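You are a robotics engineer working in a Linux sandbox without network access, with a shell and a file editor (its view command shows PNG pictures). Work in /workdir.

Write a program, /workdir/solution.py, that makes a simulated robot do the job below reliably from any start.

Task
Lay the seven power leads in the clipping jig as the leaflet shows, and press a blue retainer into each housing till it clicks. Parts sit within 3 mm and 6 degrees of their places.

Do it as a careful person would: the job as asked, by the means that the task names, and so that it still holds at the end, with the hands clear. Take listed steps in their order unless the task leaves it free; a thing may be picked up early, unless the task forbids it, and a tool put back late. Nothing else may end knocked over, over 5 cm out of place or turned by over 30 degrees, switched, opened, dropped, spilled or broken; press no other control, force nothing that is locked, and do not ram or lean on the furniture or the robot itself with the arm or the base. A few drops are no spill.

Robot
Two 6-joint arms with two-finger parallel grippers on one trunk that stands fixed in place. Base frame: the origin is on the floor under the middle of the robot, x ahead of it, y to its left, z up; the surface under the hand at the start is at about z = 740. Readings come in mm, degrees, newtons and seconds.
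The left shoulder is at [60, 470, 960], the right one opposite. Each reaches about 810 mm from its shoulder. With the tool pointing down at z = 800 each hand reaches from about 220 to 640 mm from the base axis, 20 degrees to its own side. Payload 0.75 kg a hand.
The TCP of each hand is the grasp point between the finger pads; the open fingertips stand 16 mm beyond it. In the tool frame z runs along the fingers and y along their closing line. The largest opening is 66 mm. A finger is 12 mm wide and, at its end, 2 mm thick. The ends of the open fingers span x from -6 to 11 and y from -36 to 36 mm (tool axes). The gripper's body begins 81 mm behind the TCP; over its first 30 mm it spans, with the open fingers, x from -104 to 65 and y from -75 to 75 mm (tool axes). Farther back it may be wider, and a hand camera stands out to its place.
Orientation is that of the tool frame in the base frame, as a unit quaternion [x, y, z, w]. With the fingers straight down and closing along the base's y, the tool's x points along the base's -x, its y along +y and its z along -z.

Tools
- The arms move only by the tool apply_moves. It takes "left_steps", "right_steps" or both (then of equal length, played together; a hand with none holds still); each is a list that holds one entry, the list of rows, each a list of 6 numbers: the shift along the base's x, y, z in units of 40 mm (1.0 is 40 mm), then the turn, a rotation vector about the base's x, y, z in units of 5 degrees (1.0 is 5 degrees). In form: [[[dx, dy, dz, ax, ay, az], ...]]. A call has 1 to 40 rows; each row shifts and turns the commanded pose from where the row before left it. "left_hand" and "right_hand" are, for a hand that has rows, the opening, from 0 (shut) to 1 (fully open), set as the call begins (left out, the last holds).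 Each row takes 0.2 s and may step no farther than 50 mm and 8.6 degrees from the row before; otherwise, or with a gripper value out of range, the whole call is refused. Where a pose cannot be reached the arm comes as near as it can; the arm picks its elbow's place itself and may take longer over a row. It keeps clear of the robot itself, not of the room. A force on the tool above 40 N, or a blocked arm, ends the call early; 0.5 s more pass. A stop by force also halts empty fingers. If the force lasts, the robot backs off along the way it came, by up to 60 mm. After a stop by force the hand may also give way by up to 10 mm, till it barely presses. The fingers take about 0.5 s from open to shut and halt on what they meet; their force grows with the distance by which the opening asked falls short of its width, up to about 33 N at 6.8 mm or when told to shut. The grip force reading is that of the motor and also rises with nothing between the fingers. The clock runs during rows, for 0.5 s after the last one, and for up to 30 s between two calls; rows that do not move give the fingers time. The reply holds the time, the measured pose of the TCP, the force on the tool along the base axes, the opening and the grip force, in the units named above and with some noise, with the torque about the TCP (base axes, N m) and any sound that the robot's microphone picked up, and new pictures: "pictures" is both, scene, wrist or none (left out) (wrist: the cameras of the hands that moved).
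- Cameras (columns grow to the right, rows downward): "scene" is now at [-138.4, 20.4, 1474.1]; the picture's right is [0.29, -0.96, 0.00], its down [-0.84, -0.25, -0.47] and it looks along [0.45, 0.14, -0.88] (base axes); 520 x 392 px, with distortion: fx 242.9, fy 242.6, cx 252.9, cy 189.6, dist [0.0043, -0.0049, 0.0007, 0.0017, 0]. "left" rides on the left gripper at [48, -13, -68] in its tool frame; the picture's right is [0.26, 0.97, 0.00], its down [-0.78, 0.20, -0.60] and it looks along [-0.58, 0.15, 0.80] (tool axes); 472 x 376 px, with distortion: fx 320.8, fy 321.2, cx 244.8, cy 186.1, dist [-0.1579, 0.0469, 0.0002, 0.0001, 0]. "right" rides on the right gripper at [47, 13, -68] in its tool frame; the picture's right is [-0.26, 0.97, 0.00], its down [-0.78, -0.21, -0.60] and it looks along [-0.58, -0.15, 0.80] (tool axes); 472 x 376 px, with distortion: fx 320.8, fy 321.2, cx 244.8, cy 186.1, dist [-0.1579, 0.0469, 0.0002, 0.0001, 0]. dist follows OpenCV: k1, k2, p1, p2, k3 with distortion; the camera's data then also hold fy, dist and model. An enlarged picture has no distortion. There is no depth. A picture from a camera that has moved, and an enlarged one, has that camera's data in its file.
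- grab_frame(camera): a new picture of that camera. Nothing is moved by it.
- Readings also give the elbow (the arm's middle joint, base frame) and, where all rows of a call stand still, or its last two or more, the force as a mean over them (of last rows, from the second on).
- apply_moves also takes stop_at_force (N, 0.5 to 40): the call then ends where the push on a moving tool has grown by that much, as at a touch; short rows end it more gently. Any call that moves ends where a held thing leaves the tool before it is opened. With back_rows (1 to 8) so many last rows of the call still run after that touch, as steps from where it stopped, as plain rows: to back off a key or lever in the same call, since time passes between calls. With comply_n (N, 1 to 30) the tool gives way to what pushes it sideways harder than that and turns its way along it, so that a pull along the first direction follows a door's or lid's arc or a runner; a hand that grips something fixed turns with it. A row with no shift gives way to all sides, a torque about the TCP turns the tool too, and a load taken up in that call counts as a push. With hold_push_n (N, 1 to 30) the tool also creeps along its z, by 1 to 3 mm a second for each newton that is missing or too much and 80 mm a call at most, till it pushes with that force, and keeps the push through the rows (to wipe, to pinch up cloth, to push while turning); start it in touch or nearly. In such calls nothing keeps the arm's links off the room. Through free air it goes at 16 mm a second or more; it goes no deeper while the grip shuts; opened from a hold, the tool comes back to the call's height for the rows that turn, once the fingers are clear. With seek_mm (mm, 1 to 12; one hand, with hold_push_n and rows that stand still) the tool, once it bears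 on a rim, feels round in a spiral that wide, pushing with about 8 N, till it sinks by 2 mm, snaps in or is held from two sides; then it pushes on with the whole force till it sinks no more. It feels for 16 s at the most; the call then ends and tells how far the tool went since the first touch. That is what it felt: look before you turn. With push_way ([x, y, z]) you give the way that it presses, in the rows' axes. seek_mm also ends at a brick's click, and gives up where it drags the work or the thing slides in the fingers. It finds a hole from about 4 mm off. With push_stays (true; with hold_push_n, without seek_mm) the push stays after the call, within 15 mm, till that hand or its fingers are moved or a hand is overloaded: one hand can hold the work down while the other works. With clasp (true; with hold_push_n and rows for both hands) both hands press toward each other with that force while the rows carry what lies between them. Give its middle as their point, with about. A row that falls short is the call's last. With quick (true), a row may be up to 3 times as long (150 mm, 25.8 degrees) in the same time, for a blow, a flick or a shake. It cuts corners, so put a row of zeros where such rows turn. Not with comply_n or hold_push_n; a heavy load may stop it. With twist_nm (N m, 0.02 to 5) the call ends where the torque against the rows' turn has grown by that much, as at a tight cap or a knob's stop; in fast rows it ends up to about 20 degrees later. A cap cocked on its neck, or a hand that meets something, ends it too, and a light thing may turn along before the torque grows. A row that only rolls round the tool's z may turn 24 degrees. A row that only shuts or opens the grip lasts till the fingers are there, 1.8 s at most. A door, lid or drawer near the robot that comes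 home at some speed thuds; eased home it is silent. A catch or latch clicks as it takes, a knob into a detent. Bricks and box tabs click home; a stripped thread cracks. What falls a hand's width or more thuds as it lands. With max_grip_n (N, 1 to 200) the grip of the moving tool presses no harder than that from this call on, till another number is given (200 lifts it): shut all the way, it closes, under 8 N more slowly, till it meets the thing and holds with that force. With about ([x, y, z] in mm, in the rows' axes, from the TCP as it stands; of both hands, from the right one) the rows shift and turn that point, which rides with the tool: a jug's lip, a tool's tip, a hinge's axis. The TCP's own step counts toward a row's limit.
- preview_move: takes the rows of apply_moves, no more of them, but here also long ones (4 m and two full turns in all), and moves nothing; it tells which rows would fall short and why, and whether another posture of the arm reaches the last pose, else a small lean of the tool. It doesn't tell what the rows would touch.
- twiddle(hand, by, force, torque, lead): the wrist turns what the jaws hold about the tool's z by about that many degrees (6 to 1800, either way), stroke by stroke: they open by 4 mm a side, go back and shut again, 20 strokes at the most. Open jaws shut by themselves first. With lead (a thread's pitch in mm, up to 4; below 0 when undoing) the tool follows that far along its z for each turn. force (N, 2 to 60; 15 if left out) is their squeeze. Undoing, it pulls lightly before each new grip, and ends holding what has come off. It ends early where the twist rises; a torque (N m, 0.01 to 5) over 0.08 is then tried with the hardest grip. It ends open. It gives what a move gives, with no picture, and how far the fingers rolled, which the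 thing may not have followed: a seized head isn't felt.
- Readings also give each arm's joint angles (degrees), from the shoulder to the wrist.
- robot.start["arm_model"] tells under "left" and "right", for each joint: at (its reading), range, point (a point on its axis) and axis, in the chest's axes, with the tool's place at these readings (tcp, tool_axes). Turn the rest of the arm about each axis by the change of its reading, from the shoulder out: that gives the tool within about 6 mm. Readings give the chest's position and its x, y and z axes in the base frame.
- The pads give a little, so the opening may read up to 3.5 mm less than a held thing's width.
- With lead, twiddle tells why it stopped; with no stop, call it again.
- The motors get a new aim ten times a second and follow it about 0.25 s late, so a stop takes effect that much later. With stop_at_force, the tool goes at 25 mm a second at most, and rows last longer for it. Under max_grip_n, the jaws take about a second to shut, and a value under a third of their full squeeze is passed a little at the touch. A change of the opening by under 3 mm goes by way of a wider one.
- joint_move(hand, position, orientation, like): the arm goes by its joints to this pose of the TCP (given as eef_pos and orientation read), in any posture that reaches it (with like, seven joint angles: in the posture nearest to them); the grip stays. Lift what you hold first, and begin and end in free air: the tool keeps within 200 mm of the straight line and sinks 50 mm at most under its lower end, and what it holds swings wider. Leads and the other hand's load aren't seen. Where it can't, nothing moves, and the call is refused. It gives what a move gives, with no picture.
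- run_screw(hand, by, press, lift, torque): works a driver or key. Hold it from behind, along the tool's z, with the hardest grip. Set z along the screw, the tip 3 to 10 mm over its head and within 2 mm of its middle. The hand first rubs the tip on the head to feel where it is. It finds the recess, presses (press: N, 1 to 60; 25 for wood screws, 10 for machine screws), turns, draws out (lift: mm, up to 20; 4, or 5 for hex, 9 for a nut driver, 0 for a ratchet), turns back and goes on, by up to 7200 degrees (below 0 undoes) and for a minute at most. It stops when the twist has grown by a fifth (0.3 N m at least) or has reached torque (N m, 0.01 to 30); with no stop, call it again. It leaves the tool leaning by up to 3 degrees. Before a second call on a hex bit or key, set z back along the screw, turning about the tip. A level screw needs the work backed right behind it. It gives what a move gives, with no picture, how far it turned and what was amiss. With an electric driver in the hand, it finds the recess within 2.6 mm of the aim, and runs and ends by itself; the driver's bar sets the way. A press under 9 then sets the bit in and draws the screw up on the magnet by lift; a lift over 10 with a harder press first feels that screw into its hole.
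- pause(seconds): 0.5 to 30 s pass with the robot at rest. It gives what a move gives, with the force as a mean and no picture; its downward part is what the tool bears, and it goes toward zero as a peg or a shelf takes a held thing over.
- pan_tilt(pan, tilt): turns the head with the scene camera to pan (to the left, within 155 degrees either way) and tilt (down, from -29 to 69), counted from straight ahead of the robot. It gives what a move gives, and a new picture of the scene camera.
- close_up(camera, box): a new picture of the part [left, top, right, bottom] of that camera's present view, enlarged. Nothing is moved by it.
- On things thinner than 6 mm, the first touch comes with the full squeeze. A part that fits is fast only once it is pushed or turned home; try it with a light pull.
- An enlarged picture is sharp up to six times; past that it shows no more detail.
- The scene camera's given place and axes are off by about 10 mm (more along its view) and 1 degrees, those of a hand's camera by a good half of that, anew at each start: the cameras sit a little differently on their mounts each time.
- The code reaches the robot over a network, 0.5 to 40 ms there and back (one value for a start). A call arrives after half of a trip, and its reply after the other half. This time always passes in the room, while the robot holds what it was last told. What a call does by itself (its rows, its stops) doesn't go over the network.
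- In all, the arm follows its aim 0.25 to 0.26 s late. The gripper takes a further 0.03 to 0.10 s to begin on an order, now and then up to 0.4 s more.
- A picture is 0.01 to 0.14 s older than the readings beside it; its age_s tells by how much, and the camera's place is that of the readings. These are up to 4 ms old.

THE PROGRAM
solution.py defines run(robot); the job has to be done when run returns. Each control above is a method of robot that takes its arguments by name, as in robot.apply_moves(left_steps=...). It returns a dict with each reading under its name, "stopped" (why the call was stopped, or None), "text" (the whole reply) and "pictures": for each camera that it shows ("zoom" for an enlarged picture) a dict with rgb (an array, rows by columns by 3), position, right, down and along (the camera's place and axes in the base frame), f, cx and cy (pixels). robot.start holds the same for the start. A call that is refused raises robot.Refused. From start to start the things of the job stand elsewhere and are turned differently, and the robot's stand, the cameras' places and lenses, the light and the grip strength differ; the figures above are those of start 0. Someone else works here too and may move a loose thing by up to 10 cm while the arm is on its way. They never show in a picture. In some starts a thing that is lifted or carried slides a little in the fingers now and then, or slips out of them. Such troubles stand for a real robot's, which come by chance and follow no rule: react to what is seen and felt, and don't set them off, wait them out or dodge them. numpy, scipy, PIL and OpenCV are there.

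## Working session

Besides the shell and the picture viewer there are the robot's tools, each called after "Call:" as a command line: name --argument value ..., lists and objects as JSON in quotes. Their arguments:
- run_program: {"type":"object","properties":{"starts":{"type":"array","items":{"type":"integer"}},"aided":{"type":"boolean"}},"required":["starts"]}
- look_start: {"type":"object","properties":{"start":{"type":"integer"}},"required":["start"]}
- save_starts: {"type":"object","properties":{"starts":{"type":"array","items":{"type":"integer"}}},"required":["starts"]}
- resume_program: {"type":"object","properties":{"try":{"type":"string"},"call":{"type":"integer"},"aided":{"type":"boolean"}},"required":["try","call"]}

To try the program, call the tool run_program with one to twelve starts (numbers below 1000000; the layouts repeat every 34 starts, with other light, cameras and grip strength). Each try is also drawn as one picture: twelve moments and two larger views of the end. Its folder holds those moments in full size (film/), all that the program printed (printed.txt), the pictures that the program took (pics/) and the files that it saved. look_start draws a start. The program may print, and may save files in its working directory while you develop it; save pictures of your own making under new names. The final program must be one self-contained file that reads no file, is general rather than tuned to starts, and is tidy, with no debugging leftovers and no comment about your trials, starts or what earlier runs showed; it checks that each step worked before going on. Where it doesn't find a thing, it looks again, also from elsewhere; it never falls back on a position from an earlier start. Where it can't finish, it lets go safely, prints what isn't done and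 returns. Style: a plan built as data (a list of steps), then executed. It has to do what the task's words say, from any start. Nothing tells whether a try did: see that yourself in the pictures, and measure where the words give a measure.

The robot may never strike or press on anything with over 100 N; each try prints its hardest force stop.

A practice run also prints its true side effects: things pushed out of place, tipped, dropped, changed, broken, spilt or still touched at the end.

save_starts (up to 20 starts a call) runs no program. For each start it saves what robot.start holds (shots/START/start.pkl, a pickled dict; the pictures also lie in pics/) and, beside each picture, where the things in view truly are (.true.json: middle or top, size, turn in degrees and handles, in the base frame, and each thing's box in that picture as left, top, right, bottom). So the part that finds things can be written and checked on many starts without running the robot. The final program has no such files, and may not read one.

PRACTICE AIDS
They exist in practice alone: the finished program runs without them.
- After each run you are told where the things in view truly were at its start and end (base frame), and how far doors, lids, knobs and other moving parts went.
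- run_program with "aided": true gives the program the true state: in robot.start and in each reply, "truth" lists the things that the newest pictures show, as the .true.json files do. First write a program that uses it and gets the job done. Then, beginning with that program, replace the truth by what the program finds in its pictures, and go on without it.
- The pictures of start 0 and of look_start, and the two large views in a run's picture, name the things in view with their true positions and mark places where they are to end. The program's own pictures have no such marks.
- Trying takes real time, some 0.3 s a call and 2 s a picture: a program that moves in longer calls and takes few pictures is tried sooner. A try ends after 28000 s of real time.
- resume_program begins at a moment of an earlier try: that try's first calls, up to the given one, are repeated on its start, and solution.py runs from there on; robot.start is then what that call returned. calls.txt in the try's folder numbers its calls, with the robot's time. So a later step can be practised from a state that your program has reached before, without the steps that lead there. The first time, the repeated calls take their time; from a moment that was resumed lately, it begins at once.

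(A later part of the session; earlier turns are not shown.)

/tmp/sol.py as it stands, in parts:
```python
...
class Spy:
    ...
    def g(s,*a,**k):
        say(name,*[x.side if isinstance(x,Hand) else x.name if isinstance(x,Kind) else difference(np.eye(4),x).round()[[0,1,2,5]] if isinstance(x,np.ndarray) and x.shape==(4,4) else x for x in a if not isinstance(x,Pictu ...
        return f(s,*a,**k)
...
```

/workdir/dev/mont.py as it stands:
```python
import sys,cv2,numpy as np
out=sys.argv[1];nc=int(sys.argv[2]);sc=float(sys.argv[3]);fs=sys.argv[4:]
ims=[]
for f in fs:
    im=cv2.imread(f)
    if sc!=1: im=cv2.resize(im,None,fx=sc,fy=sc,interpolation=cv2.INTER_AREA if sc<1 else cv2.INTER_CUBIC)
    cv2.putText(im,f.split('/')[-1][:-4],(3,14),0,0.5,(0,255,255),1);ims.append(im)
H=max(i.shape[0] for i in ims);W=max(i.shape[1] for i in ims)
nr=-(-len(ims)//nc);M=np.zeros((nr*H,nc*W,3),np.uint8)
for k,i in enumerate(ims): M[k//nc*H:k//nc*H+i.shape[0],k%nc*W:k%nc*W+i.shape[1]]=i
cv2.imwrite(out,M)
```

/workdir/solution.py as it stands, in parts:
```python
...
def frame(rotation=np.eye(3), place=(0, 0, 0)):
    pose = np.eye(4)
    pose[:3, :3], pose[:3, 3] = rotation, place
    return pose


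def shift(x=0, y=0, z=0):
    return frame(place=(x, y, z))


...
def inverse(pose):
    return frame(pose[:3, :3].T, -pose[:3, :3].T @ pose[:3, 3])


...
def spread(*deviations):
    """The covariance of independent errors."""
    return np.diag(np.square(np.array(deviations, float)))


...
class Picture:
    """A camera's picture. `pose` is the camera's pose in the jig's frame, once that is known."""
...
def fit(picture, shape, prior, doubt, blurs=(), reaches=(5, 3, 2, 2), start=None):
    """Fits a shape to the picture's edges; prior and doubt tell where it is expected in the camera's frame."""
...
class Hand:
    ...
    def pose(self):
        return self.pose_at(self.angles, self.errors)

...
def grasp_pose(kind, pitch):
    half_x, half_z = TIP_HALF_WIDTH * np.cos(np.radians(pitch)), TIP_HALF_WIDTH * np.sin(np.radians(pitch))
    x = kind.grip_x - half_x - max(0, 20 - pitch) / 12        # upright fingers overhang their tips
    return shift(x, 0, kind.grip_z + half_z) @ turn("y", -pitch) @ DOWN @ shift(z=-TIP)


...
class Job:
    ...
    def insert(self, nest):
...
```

```bash
cd /workdir; sed -n 191,216p runs/039_start128/calls.txt | tr '\n' ';'; cd runs/039_start128/pics; python3 /workdir/dev/mont.py /tmp/r128.png 4 0.7 219_left.png 220_zoom.png 222_zoom.png 226_zoom.png 244_left.png 245_zoom.png 247_zoom.png 253_zoom.png
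```

```text
191 215.1 s close_up;192 217.3 s apply_moves;193 217.3 s close_up;194 219.3 s apply_moves;195 220.8 s apply_moves;196 222.5 s apply_moves;197 222.6 s close_up;198 224.3 s apply_moves;199 226.6 s apply_moves;200 227.4 s apply_moves;201 228.5 s apply_moves;202 230.4 s apply_moves;203 232.0 s apply_moves;204 234.2 s joint_move;205 234.2 s grab_frame;206 234.2 s close_up;207 234.2 s close_up;208 234.3 s close_up;209 234.3 s close_up;210 234.3 s close_up;211 234.3 s close_up;212 238.3 s joint_move;213 239.8 s apply_moves;214 239.8 s grab_frame;215 240.6 s close_up;216 242.5 s apply_moves;
```

View /tmp/r128.png

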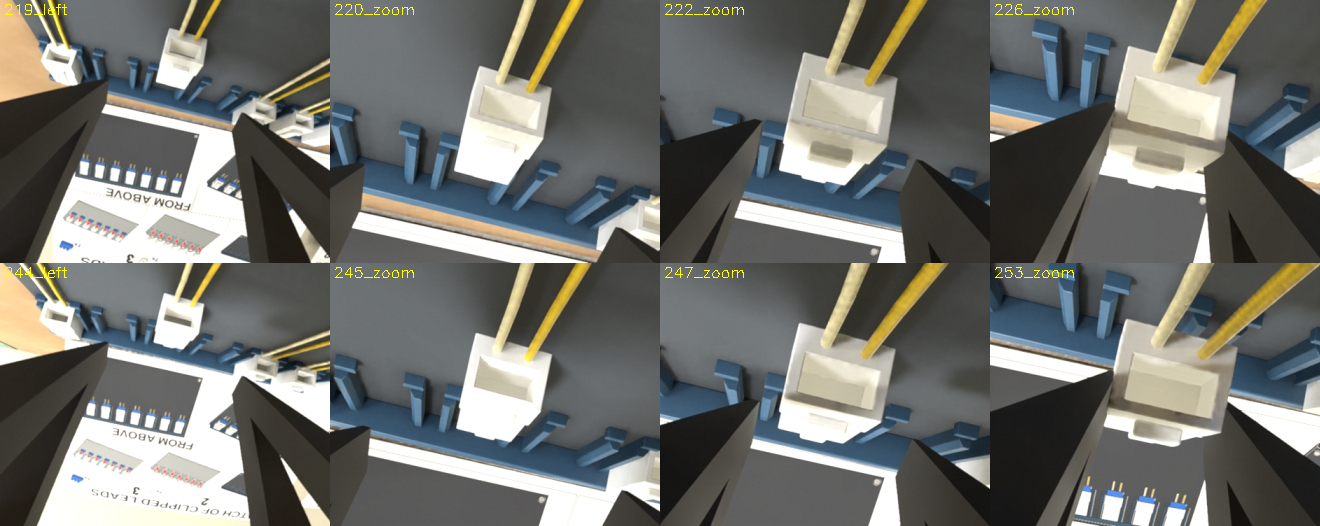

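```bash
cd /workdir; cmp solution.py runs/039_start128/solution.py && echo same as tested; cat runs/039_start128/pics/226_zoom.json | cut -c1-700; echo; python3 - <<'E'
import json,sys,numpy as np
from PIL import Image
sys.path.insert(0,'/workdir')
sys.dont_write_bytecode=True
import solution as S
np.set_printoptions(precision=1,suppress=True)
def load(n):
    d=json.load(open(f'runs/039_start128/pics/{n}.json'));d['rgb']=np.array(Image.open(f'runs/039_start128/pics/{n}.png').convert('RGB'))
    p=S.Picture(d);p.grain=1.5;return p
st=json.load(open('runs/039_start128/pics/000_left.json'))
eye=S.frame(np.array([[0.26,0.97,0],[-0.78,0.20,-0.60],[-0.58,0.15,0.80]]).T,(48,-13,-68))
eye[:3,:3]=S.Rotation.from_matrix(eye[:3,:3]).as_matrix()
for n in ('065_zoom','099_zoom','132_zoom','226_zoom','253_zoom'):
    p=load(n);best=[]
    for pitch in (15,25,35,45):
        prior=S.inverse(eye)@S.inverse(S.grasp_pose(S.LEAD,pitch))
        f=S.fit(p,S.HOUSING,prior,S.spread(6,5,6,4,8,4),(15,9,5,2));best.append(f)
    f=max(best,key=lambda f:f.support);g=eye@f.pose
    down=p.pose@f.pose
    print(n,round(f.support,2),f.edges,'in tool',g[:3,3],'pitch in tool',np.degrees(np.arctan2(-g[2,0],g[0,0])).round(1),'nose tilt in base',np.degrees(np.arcsin(down[2,0])).round(1))
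for n in ('220_zoom','222_zoom'):
    p=load(n);best=[]
    for pitch in (15,25,35,45):
      for gap in (15,45):
        prior=S.inverse(eye)@S.shift(z=gap)@S.inverse(S.grasp_pose(S.LEAD,pitch))
        f=S.fit(p,S.HOUSING,prior,S.spread(6,5,6,4,8,4),(15,9,5,2));best.append(f)
    f=max(best,key=lambda f:f.support);g=eye@f.pose;down=p.pose@f.pose
    print(n,round(f.support,2),f.edges,'in tool',g[:3,3],'pitch in tool',np.degrees(np.arctan2(-g[2,0],g[0,0])).round(1),'nose tilt in base',np.degrees(np.arcsin(down[2,0])).round(1))
E
ls /workdir
```

```text
same as tested
{"position": [442.9, -1.4, 822.3], "right": [-0.1621, 0.9799, -0.1162], "down": [0.2026, 0.1483, 0.9679], "along": [0.9658, 0.1334, -0.2225], "f": 611.8, "cx": 237.6, "cy": 257.4, "age_s": 0.036}

065_zoom 0.86 124 in tool [16.7 -0.1 15.2] pitch in tool -155.0 nose tilt in base 0.4
099_zoom 0.88 124 in tool [16.6 -0.1 14.9] pitch in tool -154.9 nose tilt in base 0.5
132_zoom 0.85 124 in tool [16.8 -0.2 16. ] pitch in tool -154.3 nose tilt in base -0.6
226_zoom 0.81 124 in tool [19.2 -0.  12.9] pitch in tool -140.4 nose tilt in base 1.0
253_zoom 0.89 111 in tool [19.9 -0.2  9.6] pitch in tool -129.9 nose tilt in base 1.6
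220_zoom 0.9 130 in tool [22.2  3.5 59.6] pitch in tool -139.7 nose tilt in base 1.1
222_zoom 0.93 126 in tool [18.7  0.1 26.8] pitch in tool -139.7 nose tilt in base 0.7
dev
pics
runs
shots
solution.py
start0
```

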